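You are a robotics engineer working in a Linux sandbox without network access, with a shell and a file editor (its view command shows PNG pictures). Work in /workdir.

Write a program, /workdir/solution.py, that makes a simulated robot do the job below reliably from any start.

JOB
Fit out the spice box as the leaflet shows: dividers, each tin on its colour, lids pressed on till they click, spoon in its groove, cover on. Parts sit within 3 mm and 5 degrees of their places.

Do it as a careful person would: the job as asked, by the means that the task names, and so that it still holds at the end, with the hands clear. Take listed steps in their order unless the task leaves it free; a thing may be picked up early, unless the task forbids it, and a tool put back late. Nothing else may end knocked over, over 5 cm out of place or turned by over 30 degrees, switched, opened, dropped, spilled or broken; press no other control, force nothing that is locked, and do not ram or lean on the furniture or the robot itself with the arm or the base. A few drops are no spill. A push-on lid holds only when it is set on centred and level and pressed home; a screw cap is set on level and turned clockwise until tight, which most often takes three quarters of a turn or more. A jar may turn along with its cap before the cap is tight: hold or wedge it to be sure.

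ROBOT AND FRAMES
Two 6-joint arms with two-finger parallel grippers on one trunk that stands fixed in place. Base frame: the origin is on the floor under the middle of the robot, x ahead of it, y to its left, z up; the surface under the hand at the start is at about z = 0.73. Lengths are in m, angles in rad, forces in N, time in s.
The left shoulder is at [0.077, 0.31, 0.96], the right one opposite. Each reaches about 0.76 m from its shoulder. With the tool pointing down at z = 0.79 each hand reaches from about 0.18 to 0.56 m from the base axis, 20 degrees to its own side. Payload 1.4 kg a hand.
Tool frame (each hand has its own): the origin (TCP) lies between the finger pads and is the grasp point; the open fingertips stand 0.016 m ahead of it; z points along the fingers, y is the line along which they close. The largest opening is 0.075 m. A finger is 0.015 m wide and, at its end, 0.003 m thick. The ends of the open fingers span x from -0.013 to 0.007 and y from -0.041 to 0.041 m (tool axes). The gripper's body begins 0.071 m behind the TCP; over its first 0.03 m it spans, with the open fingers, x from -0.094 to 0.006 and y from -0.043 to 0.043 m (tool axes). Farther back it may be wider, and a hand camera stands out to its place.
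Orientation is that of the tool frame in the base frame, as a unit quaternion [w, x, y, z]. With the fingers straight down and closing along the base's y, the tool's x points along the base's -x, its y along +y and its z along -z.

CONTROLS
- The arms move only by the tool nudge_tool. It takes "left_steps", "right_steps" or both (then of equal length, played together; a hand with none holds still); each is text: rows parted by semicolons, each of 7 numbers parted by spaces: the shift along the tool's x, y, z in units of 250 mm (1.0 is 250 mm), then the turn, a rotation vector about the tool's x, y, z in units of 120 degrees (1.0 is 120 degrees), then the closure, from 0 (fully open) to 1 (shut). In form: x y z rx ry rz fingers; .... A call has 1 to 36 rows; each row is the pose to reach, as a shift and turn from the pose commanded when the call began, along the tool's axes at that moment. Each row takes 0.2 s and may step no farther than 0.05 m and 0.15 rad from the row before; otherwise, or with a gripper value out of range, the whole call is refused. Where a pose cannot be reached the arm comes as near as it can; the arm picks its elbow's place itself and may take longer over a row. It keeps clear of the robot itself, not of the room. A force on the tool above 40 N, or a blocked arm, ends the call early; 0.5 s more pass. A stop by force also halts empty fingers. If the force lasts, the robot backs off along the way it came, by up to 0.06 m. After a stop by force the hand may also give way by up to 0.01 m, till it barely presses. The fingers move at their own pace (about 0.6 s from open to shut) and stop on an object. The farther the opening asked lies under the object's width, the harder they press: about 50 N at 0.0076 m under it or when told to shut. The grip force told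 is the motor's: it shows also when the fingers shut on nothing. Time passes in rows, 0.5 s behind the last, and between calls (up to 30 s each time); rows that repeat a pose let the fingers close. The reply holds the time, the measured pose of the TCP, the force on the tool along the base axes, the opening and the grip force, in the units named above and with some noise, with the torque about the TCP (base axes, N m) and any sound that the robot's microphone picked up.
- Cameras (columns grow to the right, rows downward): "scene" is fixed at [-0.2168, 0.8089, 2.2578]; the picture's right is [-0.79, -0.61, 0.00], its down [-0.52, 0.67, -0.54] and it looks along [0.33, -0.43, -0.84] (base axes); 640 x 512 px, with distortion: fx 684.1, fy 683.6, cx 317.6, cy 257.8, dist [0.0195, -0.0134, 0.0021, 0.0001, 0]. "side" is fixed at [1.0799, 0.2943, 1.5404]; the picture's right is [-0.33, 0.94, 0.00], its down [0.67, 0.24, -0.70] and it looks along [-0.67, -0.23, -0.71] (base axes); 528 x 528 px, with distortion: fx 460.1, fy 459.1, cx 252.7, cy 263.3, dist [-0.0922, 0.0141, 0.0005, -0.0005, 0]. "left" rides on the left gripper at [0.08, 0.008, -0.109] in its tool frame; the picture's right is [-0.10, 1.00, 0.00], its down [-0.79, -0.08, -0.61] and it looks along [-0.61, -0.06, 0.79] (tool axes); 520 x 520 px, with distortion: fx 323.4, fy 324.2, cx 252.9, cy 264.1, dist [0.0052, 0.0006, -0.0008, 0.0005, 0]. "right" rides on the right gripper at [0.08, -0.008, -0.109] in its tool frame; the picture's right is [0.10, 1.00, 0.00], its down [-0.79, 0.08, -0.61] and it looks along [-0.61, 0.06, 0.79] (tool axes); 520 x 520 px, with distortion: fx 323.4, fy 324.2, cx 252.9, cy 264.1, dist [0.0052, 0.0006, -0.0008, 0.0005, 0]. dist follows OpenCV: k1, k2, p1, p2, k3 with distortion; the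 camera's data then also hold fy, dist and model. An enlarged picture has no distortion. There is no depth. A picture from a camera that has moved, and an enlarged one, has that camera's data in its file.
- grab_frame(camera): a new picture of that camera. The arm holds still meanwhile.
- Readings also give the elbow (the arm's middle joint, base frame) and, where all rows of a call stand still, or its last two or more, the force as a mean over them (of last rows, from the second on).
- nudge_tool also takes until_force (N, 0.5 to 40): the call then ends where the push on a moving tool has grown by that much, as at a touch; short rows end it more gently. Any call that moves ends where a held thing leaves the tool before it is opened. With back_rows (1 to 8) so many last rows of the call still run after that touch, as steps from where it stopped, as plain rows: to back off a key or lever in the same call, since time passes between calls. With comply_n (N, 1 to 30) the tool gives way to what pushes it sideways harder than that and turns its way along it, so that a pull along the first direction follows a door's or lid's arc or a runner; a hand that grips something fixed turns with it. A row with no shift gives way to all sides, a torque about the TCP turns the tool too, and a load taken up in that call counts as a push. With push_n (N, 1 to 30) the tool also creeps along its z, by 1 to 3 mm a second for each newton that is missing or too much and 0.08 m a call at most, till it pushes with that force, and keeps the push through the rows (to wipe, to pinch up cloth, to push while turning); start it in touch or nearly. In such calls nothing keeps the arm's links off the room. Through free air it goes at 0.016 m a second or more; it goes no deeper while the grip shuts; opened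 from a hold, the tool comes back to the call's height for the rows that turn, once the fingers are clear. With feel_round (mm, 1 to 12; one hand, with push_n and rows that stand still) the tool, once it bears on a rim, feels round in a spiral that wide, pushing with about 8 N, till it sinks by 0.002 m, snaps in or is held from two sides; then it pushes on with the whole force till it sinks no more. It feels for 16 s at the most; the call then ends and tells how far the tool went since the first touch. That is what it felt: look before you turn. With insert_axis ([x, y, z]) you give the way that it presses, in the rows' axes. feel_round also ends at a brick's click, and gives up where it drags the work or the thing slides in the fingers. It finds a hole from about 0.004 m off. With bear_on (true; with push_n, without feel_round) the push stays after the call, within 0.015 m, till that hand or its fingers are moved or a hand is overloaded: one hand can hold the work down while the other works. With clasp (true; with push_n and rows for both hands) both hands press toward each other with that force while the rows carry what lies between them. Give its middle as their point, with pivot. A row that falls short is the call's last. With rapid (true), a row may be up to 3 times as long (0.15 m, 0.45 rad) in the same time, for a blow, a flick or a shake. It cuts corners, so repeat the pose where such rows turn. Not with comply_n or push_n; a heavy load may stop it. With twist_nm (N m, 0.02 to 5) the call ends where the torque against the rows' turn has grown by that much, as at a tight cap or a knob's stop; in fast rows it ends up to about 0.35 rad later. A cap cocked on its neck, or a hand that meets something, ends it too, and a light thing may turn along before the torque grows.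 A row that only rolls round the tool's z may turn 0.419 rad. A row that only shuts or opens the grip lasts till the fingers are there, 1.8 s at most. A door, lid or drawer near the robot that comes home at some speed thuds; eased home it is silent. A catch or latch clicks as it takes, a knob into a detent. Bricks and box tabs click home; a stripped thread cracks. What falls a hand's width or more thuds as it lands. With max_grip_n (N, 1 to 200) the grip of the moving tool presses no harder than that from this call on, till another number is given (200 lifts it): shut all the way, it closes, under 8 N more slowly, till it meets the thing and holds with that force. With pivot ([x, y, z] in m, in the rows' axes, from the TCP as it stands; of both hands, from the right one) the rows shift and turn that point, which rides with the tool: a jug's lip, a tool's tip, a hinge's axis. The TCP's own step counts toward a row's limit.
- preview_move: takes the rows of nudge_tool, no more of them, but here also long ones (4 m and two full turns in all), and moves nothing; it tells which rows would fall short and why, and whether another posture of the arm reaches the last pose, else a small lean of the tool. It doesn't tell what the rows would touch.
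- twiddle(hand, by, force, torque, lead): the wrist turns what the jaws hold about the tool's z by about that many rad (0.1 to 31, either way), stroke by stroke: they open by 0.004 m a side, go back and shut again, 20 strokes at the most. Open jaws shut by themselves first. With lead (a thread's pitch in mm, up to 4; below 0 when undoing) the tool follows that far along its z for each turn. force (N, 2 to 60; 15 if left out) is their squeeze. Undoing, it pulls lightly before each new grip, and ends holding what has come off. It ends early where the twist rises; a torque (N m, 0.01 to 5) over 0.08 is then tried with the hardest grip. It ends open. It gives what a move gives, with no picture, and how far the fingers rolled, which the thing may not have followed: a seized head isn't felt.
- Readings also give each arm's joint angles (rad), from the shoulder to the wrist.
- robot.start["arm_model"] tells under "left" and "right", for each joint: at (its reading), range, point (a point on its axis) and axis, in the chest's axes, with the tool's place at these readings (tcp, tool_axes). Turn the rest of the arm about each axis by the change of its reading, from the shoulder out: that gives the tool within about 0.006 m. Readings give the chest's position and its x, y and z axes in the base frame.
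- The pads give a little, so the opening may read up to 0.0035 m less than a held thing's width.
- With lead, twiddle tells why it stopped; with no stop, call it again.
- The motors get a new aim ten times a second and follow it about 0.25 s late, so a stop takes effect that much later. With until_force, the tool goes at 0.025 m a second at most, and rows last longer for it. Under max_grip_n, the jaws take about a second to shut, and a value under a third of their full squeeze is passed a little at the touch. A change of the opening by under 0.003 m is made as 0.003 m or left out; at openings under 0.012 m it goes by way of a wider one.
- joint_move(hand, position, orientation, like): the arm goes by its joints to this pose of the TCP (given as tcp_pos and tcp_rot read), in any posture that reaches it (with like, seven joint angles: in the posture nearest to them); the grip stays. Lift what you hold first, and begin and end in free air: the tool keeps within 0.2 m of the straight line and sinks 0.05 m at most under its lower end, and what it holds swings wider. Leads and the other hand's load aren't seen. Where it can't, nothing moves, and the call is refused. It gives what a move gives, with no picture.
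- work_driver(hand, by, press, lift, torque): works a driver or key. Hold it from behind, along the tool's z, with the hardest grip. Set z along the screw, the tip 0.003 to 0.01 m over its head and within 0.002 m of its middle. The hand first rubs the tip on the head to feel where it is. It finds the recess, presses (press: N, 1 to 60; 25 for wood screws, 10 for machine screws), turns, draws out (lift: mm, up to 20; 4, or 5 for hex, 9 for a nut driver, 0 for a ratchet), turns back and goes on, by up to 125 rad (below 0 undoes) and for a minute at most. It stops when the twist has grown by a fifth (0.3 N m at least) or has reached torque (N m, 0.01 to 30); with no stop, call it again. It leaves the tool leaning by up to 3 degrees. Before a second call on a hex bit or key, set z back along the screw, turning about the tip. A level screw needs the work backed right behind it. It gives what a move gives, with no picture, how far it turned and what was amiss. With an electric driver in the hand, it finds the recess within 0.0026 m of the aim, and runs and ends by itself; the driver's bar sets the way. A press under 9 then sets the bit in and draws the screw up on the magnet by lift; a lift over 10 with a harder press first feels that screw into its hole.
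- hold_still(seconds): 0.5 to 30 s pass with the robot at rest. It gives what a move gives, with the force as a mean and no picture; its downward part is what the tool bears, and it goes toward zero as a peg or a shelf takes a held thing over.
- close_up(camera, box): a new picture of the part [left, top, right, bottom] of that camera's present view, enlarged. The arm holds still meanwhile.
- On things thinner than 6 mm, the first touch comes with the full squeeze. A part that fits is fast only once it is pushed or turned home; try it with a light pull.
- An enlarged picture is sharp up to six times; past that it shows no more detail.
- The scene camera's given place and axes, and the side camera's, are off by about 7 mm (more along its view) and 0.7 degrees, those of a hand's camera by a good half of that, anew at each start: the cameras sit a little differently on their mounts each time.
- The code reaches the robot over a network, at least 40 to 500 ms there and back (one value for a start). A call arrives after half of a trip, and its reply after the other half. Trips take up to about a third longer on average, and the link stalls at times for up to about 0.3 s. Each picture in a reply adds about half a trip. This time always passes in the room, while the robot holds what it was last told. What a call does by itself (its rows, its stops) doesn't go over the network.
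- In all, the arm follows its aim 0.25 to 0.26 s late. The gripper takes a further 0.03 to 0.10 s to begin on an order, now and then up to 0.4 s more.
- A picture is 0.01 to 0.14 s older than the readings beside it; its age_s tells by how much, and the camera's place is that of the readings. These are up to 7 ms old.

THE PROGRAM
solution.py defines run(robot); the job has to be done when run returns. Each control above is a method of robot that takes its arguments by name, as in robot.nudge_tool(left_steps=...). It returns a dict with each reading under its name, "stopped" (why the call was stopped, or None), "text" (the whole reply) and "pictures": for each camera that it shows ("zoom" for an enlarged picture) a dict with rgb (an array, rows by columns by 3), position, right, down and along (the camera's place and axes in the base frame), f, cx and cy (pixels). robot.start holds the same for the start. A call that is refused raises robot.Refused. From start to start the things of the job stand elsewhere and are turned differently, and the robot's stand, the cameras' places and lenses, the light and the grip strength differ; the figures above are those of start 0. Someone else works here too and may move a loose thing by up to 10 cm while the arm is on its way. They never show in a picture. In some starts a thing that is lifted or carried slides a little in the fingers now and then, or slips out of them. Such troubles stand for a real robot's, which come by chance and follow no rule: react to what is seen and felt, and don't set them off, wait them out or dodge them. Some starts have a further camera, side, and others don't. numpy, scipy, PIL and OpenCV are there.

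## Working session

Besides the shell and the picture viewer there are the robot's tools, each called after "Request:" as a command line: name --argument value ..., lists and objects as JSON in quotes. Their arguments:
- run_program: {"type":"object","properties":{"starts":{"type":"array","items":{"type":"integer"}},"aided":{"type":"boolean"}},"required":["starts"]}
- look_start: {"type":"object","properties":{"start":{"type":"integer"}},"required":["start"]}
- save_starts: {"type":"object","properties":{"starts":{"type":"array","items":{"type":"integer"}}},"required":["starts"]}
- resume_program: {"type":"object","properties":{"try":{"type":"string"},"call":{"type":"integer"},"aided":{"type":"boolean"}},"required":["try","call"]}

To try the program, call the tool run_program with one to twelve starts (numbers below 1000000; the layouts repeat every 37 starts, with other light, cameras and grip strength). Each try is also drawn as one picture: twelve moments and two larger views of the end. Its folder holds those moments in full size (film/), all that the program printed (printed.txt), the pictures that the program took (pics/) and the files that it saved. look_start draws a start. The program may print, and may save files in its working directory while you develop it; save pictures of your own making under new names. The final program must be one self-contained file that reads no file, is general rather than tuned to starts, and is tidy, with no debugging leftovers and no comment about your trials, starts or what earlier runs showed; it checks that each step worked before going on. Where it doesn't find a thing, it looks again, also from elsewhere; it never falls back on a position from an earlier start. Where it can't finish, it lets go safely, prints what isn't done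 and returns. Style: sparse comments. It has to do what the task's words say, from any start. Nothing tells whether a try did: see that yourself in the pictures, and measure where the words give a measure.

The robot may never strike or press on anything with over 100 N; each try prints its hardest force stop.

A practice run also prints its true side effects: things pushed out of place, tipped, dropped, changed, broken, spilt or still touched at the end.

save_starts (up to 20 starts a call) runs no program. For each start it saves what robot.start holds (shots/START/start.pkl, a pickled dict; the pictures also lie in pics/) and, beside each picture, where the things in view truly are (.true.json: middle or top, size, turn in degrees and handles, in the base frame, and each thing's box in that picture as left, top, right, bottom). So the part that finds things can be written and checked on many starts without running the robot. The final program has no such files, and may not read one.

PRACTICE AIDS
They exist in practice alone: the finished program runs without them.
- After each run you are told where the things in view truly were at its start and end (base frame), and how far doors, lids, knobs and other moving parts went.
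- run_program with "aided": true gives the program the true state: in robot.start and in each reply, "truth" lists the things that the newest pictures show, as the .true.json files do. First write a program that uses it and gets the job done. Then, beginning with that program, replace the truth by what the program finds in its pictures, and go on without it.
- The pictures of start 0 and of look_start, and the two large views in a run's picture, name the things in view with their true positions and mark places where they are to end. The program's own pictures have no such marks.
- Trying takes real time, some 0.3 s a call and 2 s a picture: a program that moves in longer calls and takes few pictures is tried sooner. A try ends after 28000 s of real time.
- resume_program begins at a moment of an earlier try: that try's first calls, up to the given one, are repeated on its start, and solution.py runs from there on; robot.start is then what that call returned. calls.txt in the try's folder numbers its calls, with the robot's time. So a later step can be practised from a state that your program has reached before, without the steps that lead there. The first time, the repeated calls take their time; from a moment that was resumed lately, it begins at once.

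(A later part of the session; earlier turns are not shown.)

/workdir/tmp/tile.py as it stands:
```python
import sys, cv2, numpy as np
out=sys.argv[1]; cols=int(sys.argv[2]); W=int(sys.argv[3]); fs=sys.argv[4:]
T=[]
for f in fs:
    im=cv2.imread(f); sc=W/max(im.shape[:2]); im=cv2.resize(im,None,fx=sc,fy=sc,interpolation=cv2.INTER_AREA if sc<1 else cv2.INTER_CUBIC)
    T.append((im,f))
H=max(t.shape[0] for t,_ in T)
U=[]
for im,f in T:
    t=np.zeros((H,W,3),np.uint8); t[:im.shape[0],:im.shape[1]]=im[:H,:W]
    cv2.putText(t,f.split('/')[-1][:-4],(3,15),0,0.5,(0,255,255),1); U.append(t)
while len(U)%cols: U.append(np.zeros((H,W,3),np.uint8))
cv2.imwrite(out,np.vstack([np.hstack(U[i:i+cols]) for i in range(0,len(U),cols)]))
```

```bash
cd /workdir && cat lg.py; ./py lg.py 041_start23 556 568 j 2>&1 | cut -c1-330;  ./py lg.py 041_start23 600 606 j 2>&1 | cut -c1-330
```

```text
"""lg.py run from to : calls of a run, numbered as in notes"""
import sys,pickle,re
run,a,b=sys.argv[1],int(sys.argv[2]),int(sys.argv[3])
import glob; d=glob.glob(f'/workdir/runs/{run}*')[0]
L=pickle.load(open(d+'/log.pkl','rb')); tot=len([l for l in open(d+'/calls.txt') if l[0].isdigit()]); base=int(open(d+'/calls.txt').read().split('\n')[-2].split()[0])-(len(L)-1)
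for i,(name,k,r,t) in enumerate(L):
    if a<=i+base<=b and 't' in r and name not in('grab_frame','close_up'):
        h='right' if 'right_steps' in k or k.get('hand')=='right' else 'left'
        extra=[l for l in r.get('text','').split('\n') if not re.match(r'(t:|left_|right_|chest|left joints|right joints|truth)',l)]
        print(i+base,name[:5],h[0],len(k.get(h+'_steps','').split(';')),r['t'],r[h+'_tcp_pos'],r[h+'_wrist_force'],r[h+'_opening'],[round(v,2) for v in r[h+'_joint angles']] if len(sys.argv)>4 else '',*extra)
557 nudge l 16 946.0 [0.6483, 0.0158, 0.8124] [-6.2, 5.1, 3.3] 0.0 [0.62, 1.42, 0.0, 0.44, 0.58, 2.06, -0.94]
559 nudge l 19 952.0 [0.6506, 0.0254, 0.7738] [0.9, -0.2, -4.2] 0.0 [0.63, 1.55, 0.0, 0.41, 0.47, 2.2, -1.0] stops so far: 1, the hardest at 40 N stopped in row 16 (left hand): the force on the tool passed its limit at 40 N (the readings are from after the stop); the commanded pose is now the measured one
560 nudge l 19 956.5 [0.6538, 0.0248, 0.8825] [-5.6, 3.9, 0.5] 0.0 [0.63, 1.32, 0.0, 0.47, 0.57, 2.2, -1.0] stops so far: 1, the hardest at 40 N
561 joint l 1 957.4 [0.6472, 0.0283, 0.8538] [-29.9, 21.0, -2.9] 0.0 [0.63, 1.42, 0.0, 0.34, 0.68, 2.2, -1.0] stops so far: 1, the hardest at 40 N
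562 nudge l 3 964.9 [0.6236, 0.0441, 0.7994] [-6.2, 5.2, -1.5] 0.0 [0.63, 1.47, 0.0, 0.4, 0.76, 2.2, -1.0] stops so far: 2, the hardest at 40 N stopped in row 3 (left hand): the force on the tool passed its limit at 40 N (the readings are from after the stop); the commanded pose is now the measured one
563 nudge l 14 967.6 [0.6155, 0.0498, 0.826] [2.2, -2.4, -1.6] 0.0 [0.64, 1.41, 0.0, 0.4, 0.87, 2.2, -1.0] stops so far: 3, the hardest at 40 N stopped in row 11 (left hand): the force on the tool passed its limit at 40 N (the readings are from after the stop); the commanded pose is now the measured one
564 nudge l 8 969.6 [0.611, 0.0528, 0.8447] [4.7, -3.1, -1.3] 0.0 [0.64, 1.37, 0.0, 0.41, 0.92, 2.2, -1.0] stops so far: 4, the hardest at 40 N stopped in row 8 (left hand): the force on the tool passed its limit at 40 N (the readings are from after the stop); the commanded pose is now the measured one
565 nudge l 4 971.4 [0.6094, 0.0543, 0.8537] [-2.4, 2.1, -2.6] 0.0 [0.64, 1.36, 0.0, 0.39, 0.96, 2.2, -1.0] stops so far: 5, the hardest at 40 N stopped in row 4 (left hand): the force on the tool passed its limit at 40 N (the readings are from after the stop); the commanded pose is now the measured one
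566 nudge l 2 977.3 [0.6048, 0.0575, 0.8471] [0.7, 0.1, -1.4] 0.0 [0.64, 1.36, 0.0, 0.39, 0.98, 2.2, -1.0] stops so far: 6, the hardest at 40 N stopped in row 2 (left hand): the force on the tool passed its limit at 40 N (the readings are from after the stop); the commanded pose is now the measured one
567 nudge l 4 978.5 [0.6002, 0.0611, 0.8401] [4.9, -3.1, -2.1] 0.0 [0.63, 1.36, 0.0, 0.41, 0.99, 2.2, -1.0] stops so far: 7, the hardest at 40 N stopped in row 4 (left hand): the force on the tool passed its limit at 40 N (the readings are from after the stop); the commanded pose is now the measured one
568 nudge l 5 980.0 [0.5978, 0.0626, 0.8408] [-2.6, 1.0, -3.2] 0.0 [0.63, 1.37, 0.0, 0.39, 1.02, 2.2, -1.0] stops so far: 8, the hardest at 40 N stopped in row 5 (left hand): the force on the tool passed its limit at 40 N (the readings are from after the stop); the commanded pose is now the measured one
600 nudge l 1 1080.8 [0.553, 0.0923, 0.8675] [-4.8, 5.7, -0.4] 0.0 [0.64, 1.31, 0.0, 0.39, 1.35, 2.2, -1.0] stops so far: 37, the hardest at 40 N
601 nudge l 1 1087.2 [0.5535, 0.0923, 0.8612] [-3.0, 1.9, -1.2] 0.0 [0.64, 1.32, 0.0, 0.39, 1.34, 2.2, -1.0] stops so far: 38, the hardest at 40 N stopped in row 1 (left hand): the force on the tool passed its limit at 40 N (the readings are from after the stop); the commanded pose is now the measured one
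602 nudge l 1 1088.0 [0.5535, 0.0925, 0.8594] [-25.1, 20.4, -3.6] 0.0 [0.64, 1.32, 0.0, 0.4, 1.33, 2.2, -1.0] stops so far: 38, the hardest at 40 N
603 joint l 1 1088.8 [0.5535, 0.0925, 0.8595] [-25.0, 20.4, -4.0] 0.0 [0.64, 1.32, 0.0, 0.4, 1.33, 2.2, -1.0] stops so far: 38, the hardest at 40 N
604 nudge l 24 1089.6 [0.5529, 0.0925, 0.858] [-3.6, 2.8, -0.4] 0.0 [0.64, 1.32, 0.0, 0.4, 1.33, 2.2, -1.0] stops so far: 39, the hardest at 40 N stopped in row 2 (left hand): the force on the tool passed its limit at 40 N (the readings are from after the stop); the commanded pose is now the measured one
```

```bash
cd /workdir && f(){ sed 's/|[^|]*| F/F/' | cut -c1-120; }; for r in runs/038_start* runs/041_start{16,21}; do echo == $r; grep -A22 "^cover" $r/notes.txt | grep -E "cost|obs|rests|TROU" | f; done; ./py tmp/tile.py tmp/a.png 2 900 runs/041_start17/d08{22,28,32}.png runs/041_start19/d080{1,4,7}.png
```

```text
== runs/038_start1
== runs/038_start2
cover left final cost 1.13 lean 20 bend 0.76 1.77 t 1921.3 call 985
  obs -1.4 -2.5 58.7 -0.8 -0.6 -1.3 | 0.89/560 -0.0 -0.3 0.1 -0.1 -0.1 0.2 F -0.3 c 994
  obs -1.5 -3.0 29.5 -0.6 0.0 -0.7 | 0.92/668 -0.0 -0.3 0.1 -0.1 -0.1 0.2 F -3.5 c 997
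  obs 1.3 -1.7 12.2 -0.5 0.1 -0.9 | 0.89/731 -0.0 -0.3 0.1 -0.1 -0.0 0.2 F -3.4 c 1000
  obs 2.9 0.7 3.2 0.3 0.7 0.6 | 0.89/723 -0.7 -0.1 0.0 0.0 0.5 0.3 F 3.9 c 1003
  obs -2.1 1.9 -0.6 0.4 0.7 -0.1 | 0.94/723 -0.9 0.3 -0.0 0.4 0.8 0.4 F 1.9 c 1006
  rests -2.6 2.1 -2.6 0.3 -0.6 -0.2 | 0.93/757 | 0.66/100 0.4 0.0 0.0 0.1 0.0 0.1 c 0.89/439 0.3 0.0 -2.0 0.0 -1.2 -0.1 
== runs/038_start4
== runs/038_start5
== runs/038_start6
== runs/038_start7
== runs/041_start16
cover left final cost 0.02 lean 0 bend 1.15 1.47 t 1682.9 call 866
  obs 0.6 -0.8 59.8 -0.8 1.2 -0.8 | 0.89/616 0.3 0.6 0.1 -0.1 -0.2 0.0 F -1.6 c 875
  obs -0.7 -2.1 29.3 -0.4 0.2 -0.4 | 0.89/757 0.3 0.6 0.1 -0.1 -0.2 0.0 F -1.2 c 878
  obs 0.0 0.7 12.6 -0.2 -0.0 0.1 | 0.88/760 0.3 0.6 0.1 -0.1 -0.2 0.0 F -1.3 c 881
  obs -0.2 -1.0 1.2 -0.6 0.0 0.0 | 0.88/764 0.1 0.2 0.1 -0.5 0.0 -0.1 F -0.4 c 884
  obs -0.8 -0.8 -0.3 -0.6 0.9 -0.7 | 0.88/754 -0.8 0.0 -0.1 -0.6 0.8 -0.3 F -1.5 c 887
  rests -1.1 -1.8 -0.7 -0.6 1.2 -0.6 | 0.90/869 | 0.80/74 -0.2 -0.9 -0.0 0.0 0.0 -0.1 c 0.88/487 -0.5 0.2 -0.6 0.2 0.1 -
== runs/041_start21
cover left final cost 0.08 lean 0 bend 0.99 1.33 t 1504.1 call 866
  obs 0.2 -0.2 60.7 -0.9 0.0 -0.3 | 0.87/717 -0.3 0.6 0.6 -0.2 0.2 0.0 F -1.0 c 875
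  obs 0.5 -2.2 29.9 -0.4 0.3 -0.0 | 0.87/789 -0.3 0.6 0.6 -0.2 0.2 0.0 F -1.3 c 878
  obs -1.4 0.5 12.4 -0.3 0.2 0.2 | 0.86/777 -0.3 0.6 0.6 -0.2 0.2 0.0 F -2.0 c 881
  obs 0.6 0.6 1.1 0.5 -0.1 0.1 | 0.90/752 -0.3 1.2 0.5 0.4 0.2 0.1 F 0.5 c 884
  rests 0.7 0.5 -0.6 -0.5 -0.2 -0.1 | 0.94/823 | 0.78/146 -0.0 0.0 -0.1 0.1 -0.0 0.1 c 0.83/445 0.4 -0.4 -1.9 -0.9 -0.0 grep: runs/038_start1/notes.txt: No such file or directory
grep: runs/038_start6/notes.txt: No such file or directory
```

View /workdir/tmp/a.png

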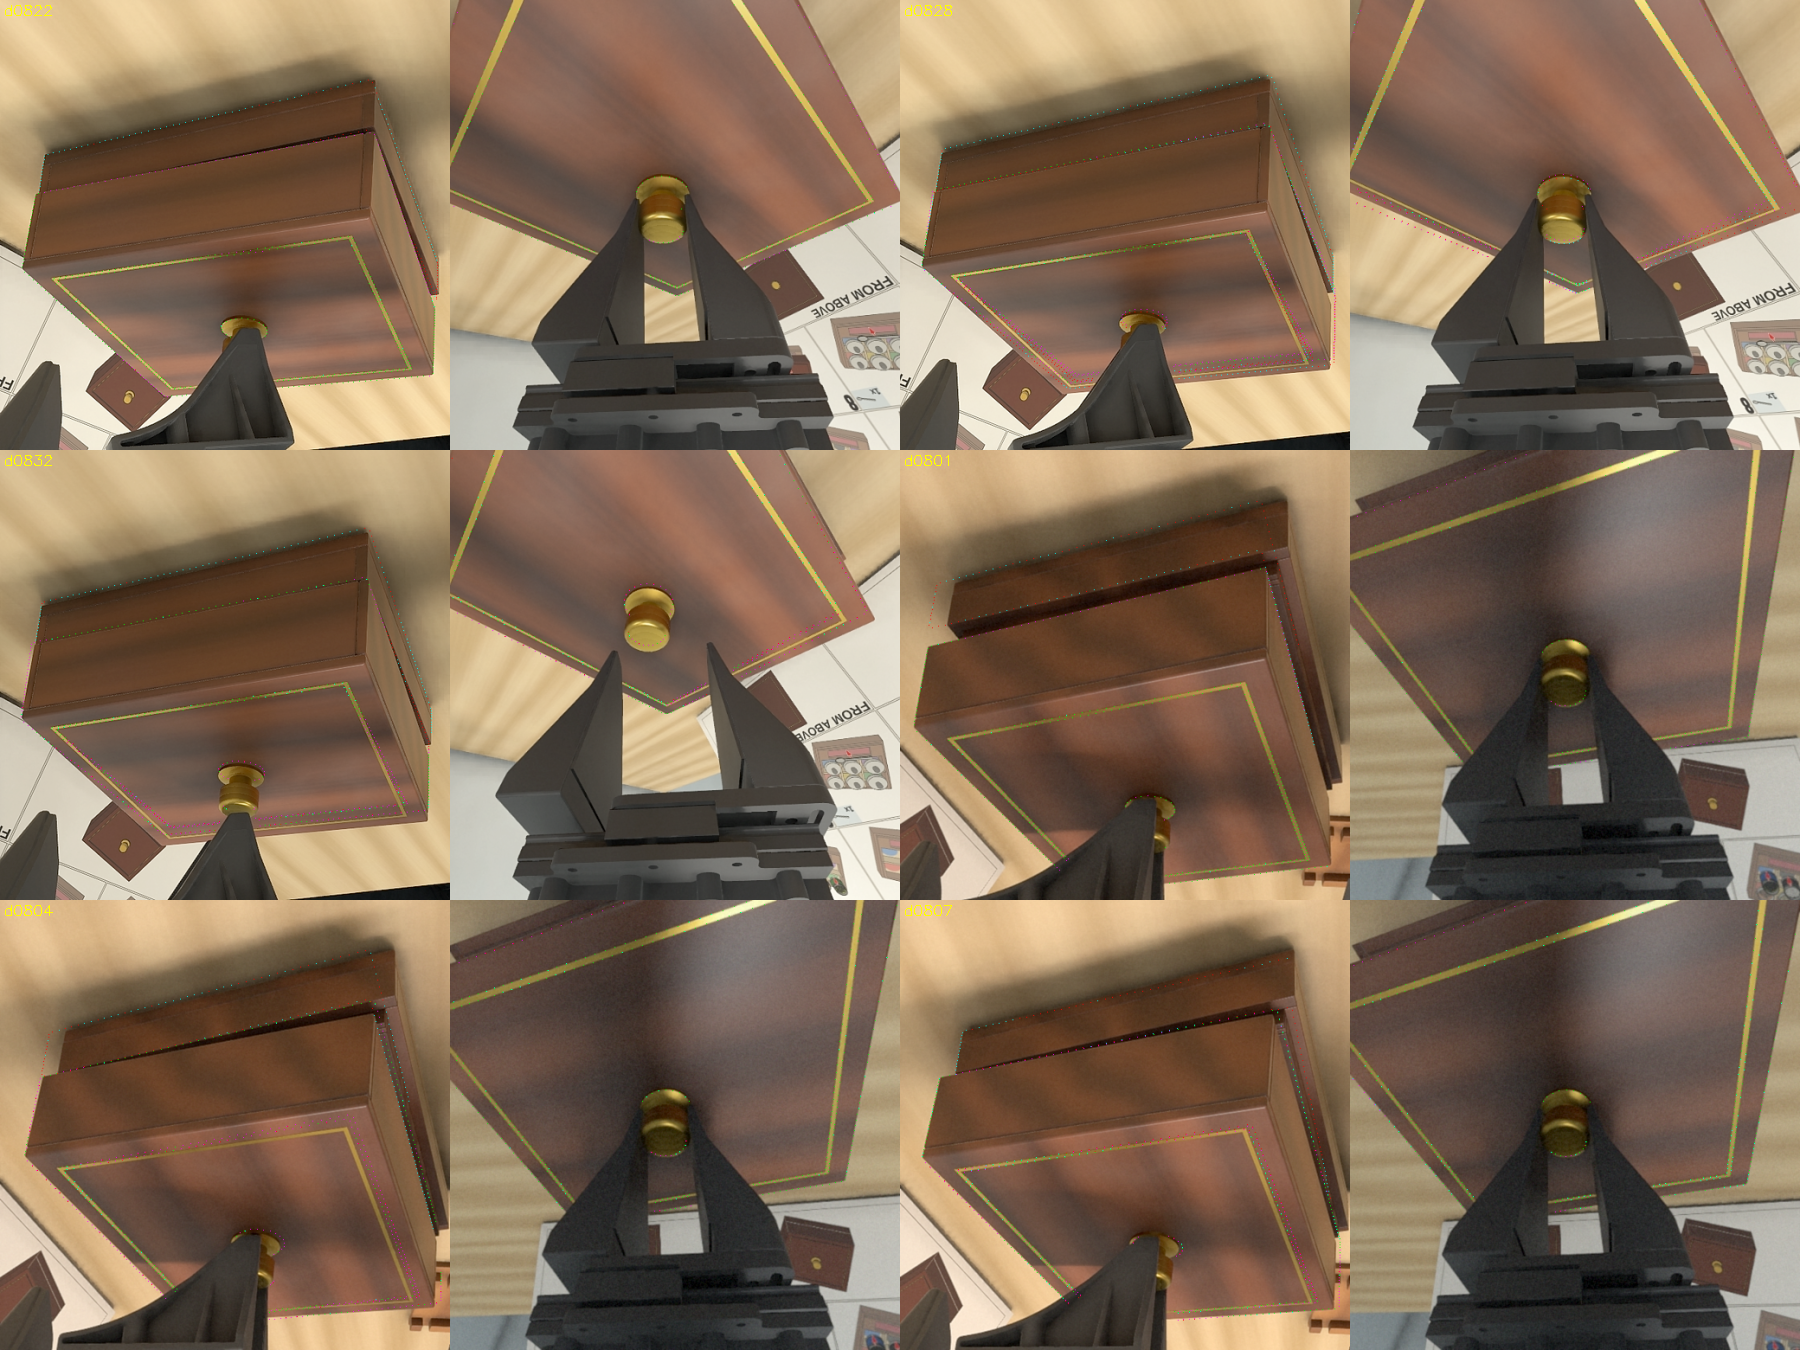

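```bash
cd /workdir && f(){ sed 's/|[^|]*| F/F/' | cut -c1-130; }; grep -E "cost|TROUBLE|rests|others|find" runs/041_start20/notes.txt | sed -n 10,75p | sed 's/| 0[^|]* c / c /' | cut -c1-140; ./py tmp/tile.py tmp/a.png 3 600 runs/041_start20/d11{25,27,40,42,54,98}.png
```

```text
red tin right relay cost 0.00 lean 0 bend 1.27 1.46 t 219.9 call 130
red tin left final cost 1.15 lean 25 bend 0.96 0.84 t 251.3 call 141
  rests 1.7 0.1 -0.4 0.2 -0.3 -0.0 | 0.59/145  c 165
   others
yellow tin left final cost 0.77 lean 20 bend 1.66 0.87 t 292.7 call 166
  rests -1.4 -1.3 -0.9 -0.0 -0.3 0.2 | 0.59/149  c 211
   others 0.65/160:0.9,1.4
green tin left final cost 0.72 lean 20 bend 1.26 0.91 t 359.4 call 212
  rests -2.2 0.9 -0.8 0.2 1.1 -0.1 | 0.64/150  c 244
   others 0.61/113:0.7,1.0 0.52/116:1.3,-2.2
yellow tin left inside cost 0.91 lean 25 bend 1.04 1.04 t 410.1 call 244
  rests -1.4 0.3 -0.7 0.3 -0.8 0.0 | 0.57/136  c 268
   others 0.63/150:0.8,0.8
green tin left inside cost 1.14 lean 25 bend 0.96 0.96 t 440.2 call 269
  rests 2.0 -0.0 -0.9 0.4 0.4 -0.1 | 0.57/141  c 290
   others 0.57/105:1.3,0.6 0.52/114:-0.8,-2.1
blue tin right final cost 1.80 lean 30 bend 1.24 0.78 t 467.2 call 291
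  rests -0.0 -0.2 -0.7 -0.3 -0.4 -0.3 | 0.58/137  c 319
   others 0.67/152:1.2,0.9 0.60/145:-1.2,-2.0 0.67/137:1.6,0.6
yellow tin left inside cost 1.01 lean 25 bend 0.99 0.99 t 516.7 call 320
  rests 0.1 1.5 -0.7 0.4 -0.5 0.2 | 0.57/137  c 338
   others 0.62/148:0.8,0.8 0.62/133:1.4,0.6 0.60/160:0.2,-0.2
black tin right relay cost 0.03 lean 5 bend 1.91 1.23 t 546.9 call 339
black tin left final cost 0.26 lean 10 bend 1.49 0.97 t 579.9 call 352
  rests -2.1 -1.2 -1.1 0.1 -0.5 0.1 | 0.59/144  c 396
   others 0.54/109:0.9,0.8 0.52/137:-0.7,0.6 0.63/59:2.3,-0.5 0.56/147:-0.1,-0.4
green tin left inside cost 0.94 lean 25 bend 1.05 1.05 t 645.7 call 396
  rests 0.9 2.5 -1.6 0.1 -0.1 0.0 | 0.57/137  c 415
   others 0.65/126:1.2,0.3 0.51/116:-0.2,-0.6 0.66/164:0.5,-0.8
green tin left inside cost 1.07 lean 25 bend 1.04 1.04 t 670.9 call 415
  rests -0.9 -0.1 -0.7 -0.8 0.2 0.2 | 0.65/153  c 432
   others 0.63/123:1.3,0.1 0.53/120:0.4,-1.0 0.67/167:0.5,-0.9
black tin left inside cost 0.35 lean 15 bend 1.14 1.14 t 691.7 call 433
  rests -0.3 2.0 -1.2 -0.2 -0.6 0.0 | 0.62/155  c 456
   others 0.49/102:0.9,0.2 0.50/131:-0.6,-0.3 0.61/78:-0.3,-0.7 0.64/167:0.0,-0.4
purple tin left final cost 0.37 lean 15 bend 0.97 1.22 t 722.4 call 457
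  rests 1.4 1.5 -0.9 -0.0 0.0 -0.0 | 0.63/152  c 491
   others 0.59/111:2.0,-0.5 0.56/138:-0.1,-0.6 0.60/132:0.1,-0.6 0.58/110:0.8,-0.8 0.67/148:-1.3,-1.1
lid of the black tin left final cost 1.44 lean 30 bend 0.78 1.53 t 775.3 call 492
  rests -2.5 -2.4 -0.9 2.4 -0.5 0.1 | 0.66/124  c 542
   others 0.59/136:1.5,-0.1 0.55/126:-1.1,-0.2 0.63/137:-0.7,-0.5 0.65/166:0.3,-0.4 0.60/141:-1.1,1.6
lid of the purple tin left final cost 0.87 lean 20 bend 0.66 1.35 t 858.0 call 542
  rests -3.2 0.8 -1.4 1.5 0.6 0.2 | 0.72/102  c 586
   others 0.60/153:1.0,0.2 0.50/99:0.0,-0.6 0.58/130:-1.0,-0.7 0.62/154:0.4,-0.6
lid of the purple tin left inside cost 0.39 lean 10 bend 1.07 1.07 t 925.0 call 586
  rests -1.6 2.9 -0.7 2.1 0.4 -0.1 | 0.61/115  c 606
   others 0.62/156:1.2,0.2 0.42/83:0.0,-0.6 0.54/116:-0.8,-0.1 0.62/153:0.2,-0.5
lid of the purple tin left inside cost 0.40 lean 10 bend 1.07 1.07 t 944.6 call 606
  rests -0.3 2.4 -1.0 -0.3 -2.9 -0.1 | 0.63/114  c 620
   others 0.62/158:1.4,0.1 0.45/90:-0.7,-0.4 0.53/112:-0.8,0.1 0.63/156:0.3,-0.5
lid of the purple tin left inside cost 0.40 lean 10 bend 1.06 1.06 t 957.4 call 620
  rests -3.1 -0.2 -1.7 -1.2 0.1 0.1 | 0.66/93  c 651
   others 0.57/136:1.2,0.1 0.45/88:-1.2,0.0 0.57/120:-0.9,-0.6 0.62/155:0.4,-0.6
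lid of the purple tin left inside cost 0.38 lean 10 bend 1.08 1.08 t 990.6 call 651
  rests -1.2 -1.3 -0.9 0.5 -1.9 0.0 | 0.66/108  c 680
   others 0.59/136:1.2,0.1 0.56/107:-0.5,-0.6 0.51/106:-0.9,-0.8 0.60/149:0.4,-0.7
lid of the blue tin right relay cost 0.02 lean 5 bend 1.33 1.25 t 1023.9 call 681
lid of the blue tin left final cost 0.46 lean 5 bend 1.09 0.97 t 1055.8 call 692
  rests 0.1 0.8 0.5 -1.1 -1.3 0.2 | 0.60/115  c 736
   others 0.68/183:1.3,0.0 0.60/98:0.1,-0.8 0.56/15:-0.9,-0.8 0.56/108:1.6,-3.0
lid of the purple tin left inside cost 0.39 lean 10 bend 1.07 1.07 t 1127.0 call 737
  rests 0.8 4.2 -1.2 0.5 -1.7 0.2 | 0.61/87  c 763
   others 0.52/121:1.5,-0.1 0.44/81:0.1,-0.8 0.51/102:-1.1,-0.7 0.47/95:-0.4,-0.9
lid of the purple tin left inside cost 0.42 lean 10 bend 1.05 1.05 t 1158.3 call 763
  rests -0.9 1.5 -0.6 -0.1 -2.3 0.1 | 0.52/107  c 784
   others 0.53/132:1.7,-0.2 0.48/92:-0.4,-0.5 0.55/115:-1.1,-0.7 0.45/91:-0.4,-0.9
```

View /workdir/tmp/a.png

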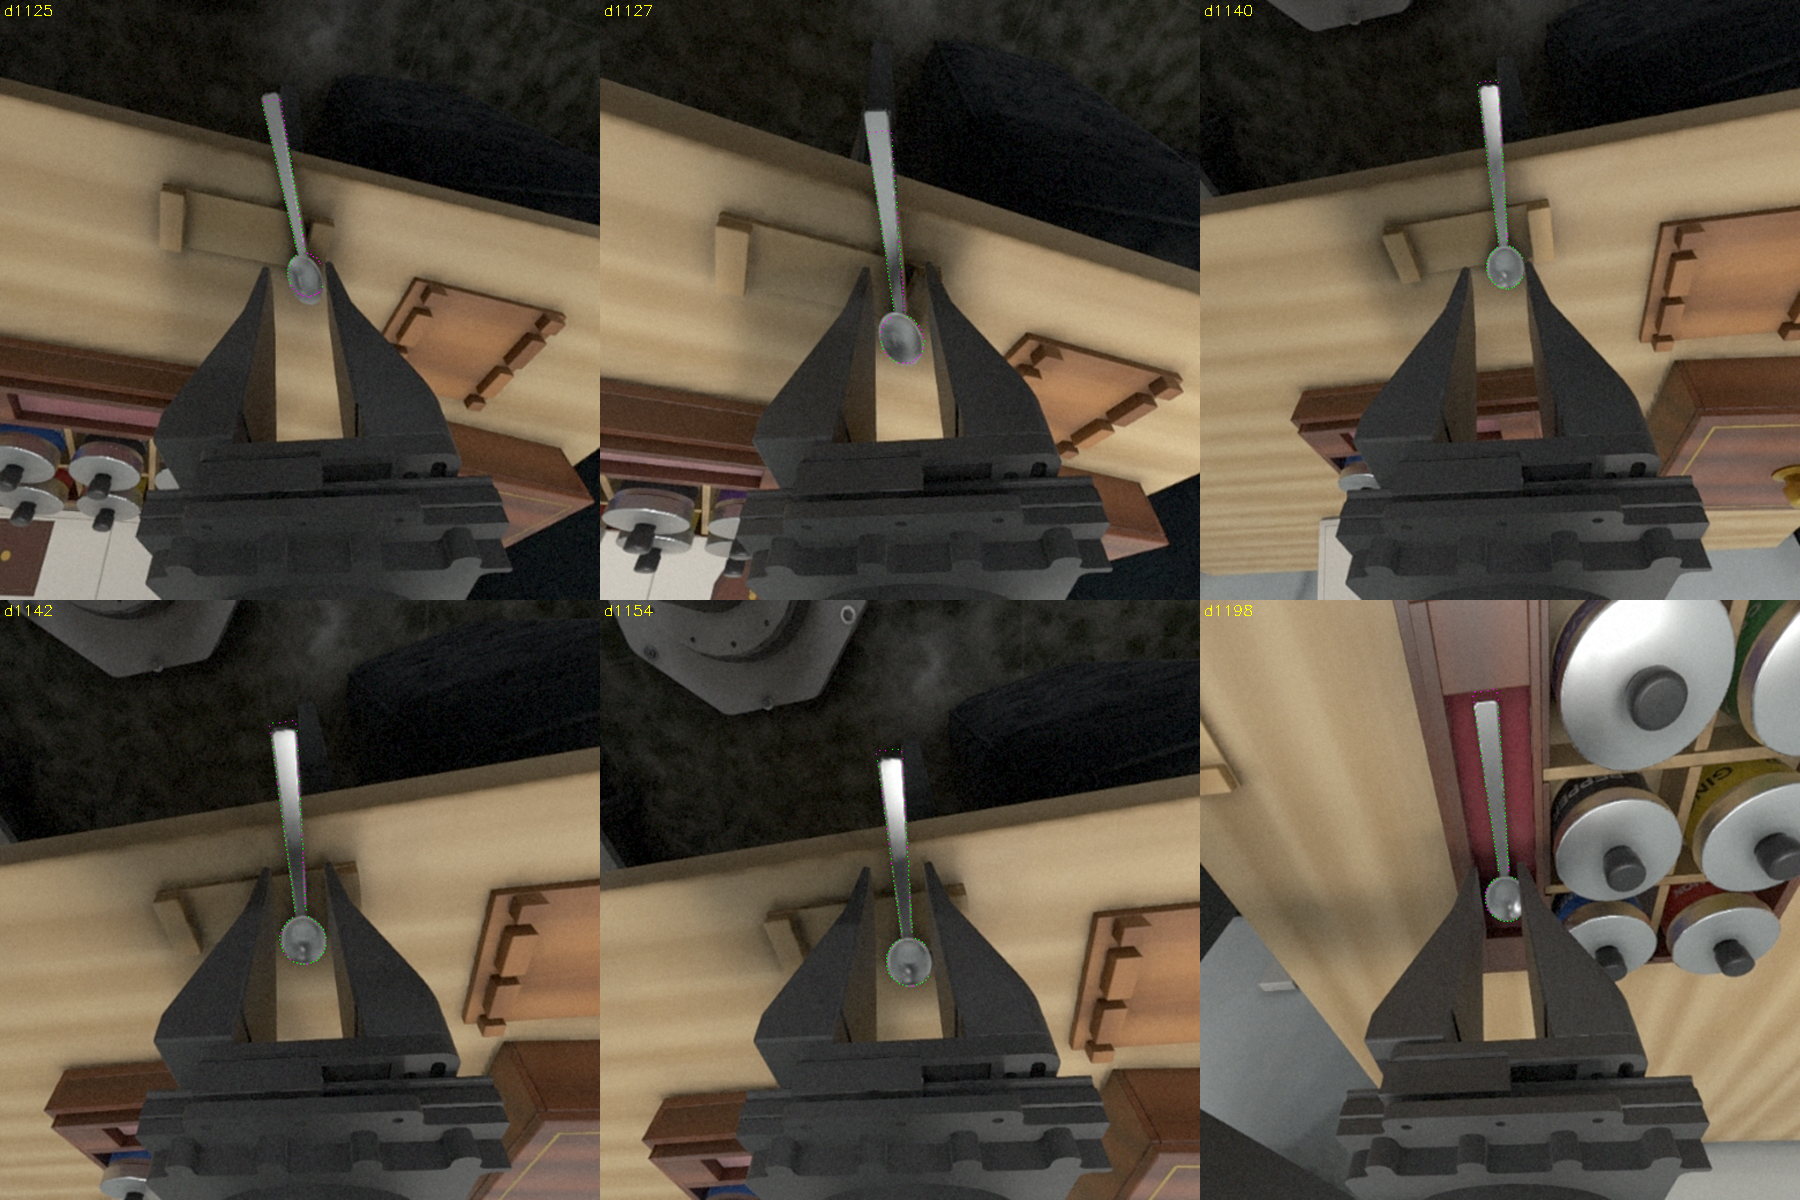

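```bash
cd /workdir && ls && wc -l src/*.py && cat build.py && cat pipeline.py && cat devkit.py
```

```text
__pycache__
aims.py
build.py
ck
ck_old
dev0.py
dev1.py
devkit.py
dry.py
dv.py
final.py
lg.py
off.py
pics
pipeline.py
py
runs
shots
solution.py
src
src_v1
start0
tmp
   274 src/arm.py
    57 src/calib.py
   146 src/core.py
   107 src/find.py
   217 src/fit.py
   139 src/grasps.py
   673 src/job.py
    80 src/kin.py
    14 src/main.py
    49 src/plan0.py
   168 src/shapes.py
   184 src/things.py
    51 src/tones.py
  2159 total
import re
HEAD='''"""Fit out the spice box: dividers, tins, lids, spoon and cover.

Things are found by their colours and then placed exactly by fitting their edges in the hand cameras' pictures.
One hand carries each part while the other one's camera watches it go into the box.
"""
'''
PARTS=[('core','Geometry and pictures'),('kin','Kinematics'),('fit','Fitting shapes to pictures'),('tones','Colours'),('shapes','Shapes'),
 ('find','Seeking things'),('things','The things on the table'),('arm','Moving an arm'),('calib','Calibration'),('plan0','Poses to look from'),('grasps','Grasps'),('job','The job'),('main',None)]
out=HEAD
for k,(name,title) in enumerate(PARTS):
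    lines=[l for l in open(f'/workdir/src/{name}.py').read().split('\n') if not l.rstrip().endswith('#dev')]
    text='\n'.join(lines).strip('\n')+'\n'
    if k==0:
        i=text.index('\nUP ='); out+=text[:i]+f'\n# {title}\n'+text[i:]
    else:
        out+='\n\n'+(f'# {title}\n\n' if title else '')+text
out=re.sub(r'\n{4,}','\n\n\n',out)
assert '#dev' not in out and 'note(' not in out and 'self.said' not in out
compile(out,'solution.py','exec'); open('/workdir/final.py','w').write(out); print(out.count('\n'),'lines; longest',max(map(len,out.split('\n'))))
import sys; sys.path.insert(0,'/workdir')
from devkit import *
from job import *
@harness
def run(R):
    J=begin(R)
    try: J.work()
    except Trouble as t: print('STOPPED',t)
    J.leave()
    print('left:',[t.name for t in J.world.todo()])
import sys; sys.path.insert(0,'/workdir'); sys.path.insert(0,'/workdir/src')
import pickle, time
class Rec:
    """logs every call"""
    def __init__(s,robot):
        s._r=robot; s.base=0; s.start=robot.start; s.Refused=robot.Refused
        s.log=[('start',{},{k:v for k,v in robot.start.items() if k!='pictures'},0)]; s.t0=time.time()
    def __getattr__(s,name):
        def f(**k):
            r=getattr(s._r,name)(**k)
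            s.log.append((name,k,{a:b for a,b in r.items() if a!='pictures'},time.time()-s.t0)); return r
        return f
    def count(s): return len(s.log)-1+s.base
    def save(s): pickle.dump(s.log,open('log.pkl','wb'))
import os, glob, traceback, numpy as np
np.set_printoptions(precision=1,suppress=True,linewidth=170)
def key(r): return '_'.join('%.4f'%v for v in [r['t']/100,*r['left_tcp_pos'],*r['right_tcp_pos']])
def checkpoint(job,name):
    """pickle the job with the number of calls made so far"""
    R=job.link.robot
    if R.log[-1][0] in('grab_frame','close_up'): job.link.call('hold_still',seconds=.5)
    job.debug=None
    if job.trip is not None: job.trip.views=None
    job.__dict__.pop('after',None)
    for a in job.arms:
        if a.lens is not None: a.lens=__import__('copy').copy(a.lens); a.lens.rgb=a.lens.img=a.lens.tones=a.lens.blocked=None
    job.link.robot=None; last=job.link.last; job.link.last={k:v for k,v in last.items() if k not in('pictures','truth')}
    n=len(R.log)-1+R.base; os.makedirs('/workdir/ck',exist_ok=True)
    pickle.dump((job,n,name),open(f'/workdir/ck/{key(last)}.pkl','wb')); job.link.robot=R; job.link.last=last
    print(f'{name}@{n}',end=' ',flush=True)
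def restore(R):
    if R.start['t']==0: return None
    vec=lambda k:np.array(k.split('_'),float); me=vec(key(R.start))
    f=min(glob.glob('/workdir/ck/*.pkl'),key=lambda f:np.linalg.norm(vec(os.path.basename(f)[:-4])-me)); print('restored, off by %.4f'%np.linalg.norm(vec(os.path.basename(f)[:-4])-me))
    job,R.base,name=pickle.load(open(f,'rb')); job.link.robot=R; job.link.last=R.start; job.stage=name; return job
def mm(d): return ' '.join(f'{v:.1f}' for v in np.r_[np.asarray(d[:3])*1e3,np.degrees(d[3:])])
def harness(f):
    def run(robot):
        R=Rec(robot)
        try: f(R)
        except Exception: print('\n'.join(traceback.format_exc().splitlines()[-7:]))
        finally: R.save()
    return run
def refresh(J):
    """take shapes, grasps and the like from the current code"""
    import job
    class S: start=J.start0; Refused=Exception
    N=job.Job(S())
    for a,b in zip(J.world.things,N.world.things):
        for k,v in b.__dict__.items():
            if k not in('T','done','riders','last','tin','fast','tries') and not (a.kind=='lid' and k in('seat','name')) or k not in a.__dict__: a.__dict__[k]=v
    for a,b in [(J,N),(J.link,N.link),(J.world,N.world),*zip(J.arms,N.arms)]:
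        for k,v in b.__dict__.items(): a.__dict__.setdefault(k,v)
    for a in J.arms:
        if a.lens is None: a.look()
def begin(R):
    import job
    J=restore(R)
    if J is None:
        J=job.Job(R); J.start0={k:v for k,v in R.start.items() if k not in('pictures','truth')}; J.survey(); checkpoint(J,'S')
    else: refresh(J)
    job.Job.after=lambda s,t: t.done and checkpoint(s,t.kind[0]+str(s.world.parts.index(t)))
    return J

def note(*words): print(*words,file=open('notes.txt','a'))
def snap(job,fits):
    import cv2
    from core import apply
    ims={}
    for f in fits:
        k=0
        for t in getattr(f,'traces',[]):
            im=ims.setdefault(id(t.view),np.ascontiguousarray((255*(t.view.img[:,:,::-1]/255)**.75).astype(np.uint8)))
            g=f.good[k:k+len(t.P)] if f.count else np.zeros(len(t.P),bool); k+=len(t.P)
            uv=t.view.project(apply(f.T,t.P)) if f is fits[-1] else t.uv
            for (u,v),ok in zip(np.rint(uv).astype(int),g):
                if 0<=v<im.shape[0] and 0<=u<im.shape[1]: im[v,u]=((0,255,0) if ok else (255,0,255)) if f is fits[-1] else ((255,255,0) if ok else (0,0,255))
    if ims: cv2.imwrite('d%04d.png'%job.link.robot.count(),np.hstack([cv2.resize(i,(520,520)) for i in ims.values()]))
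```

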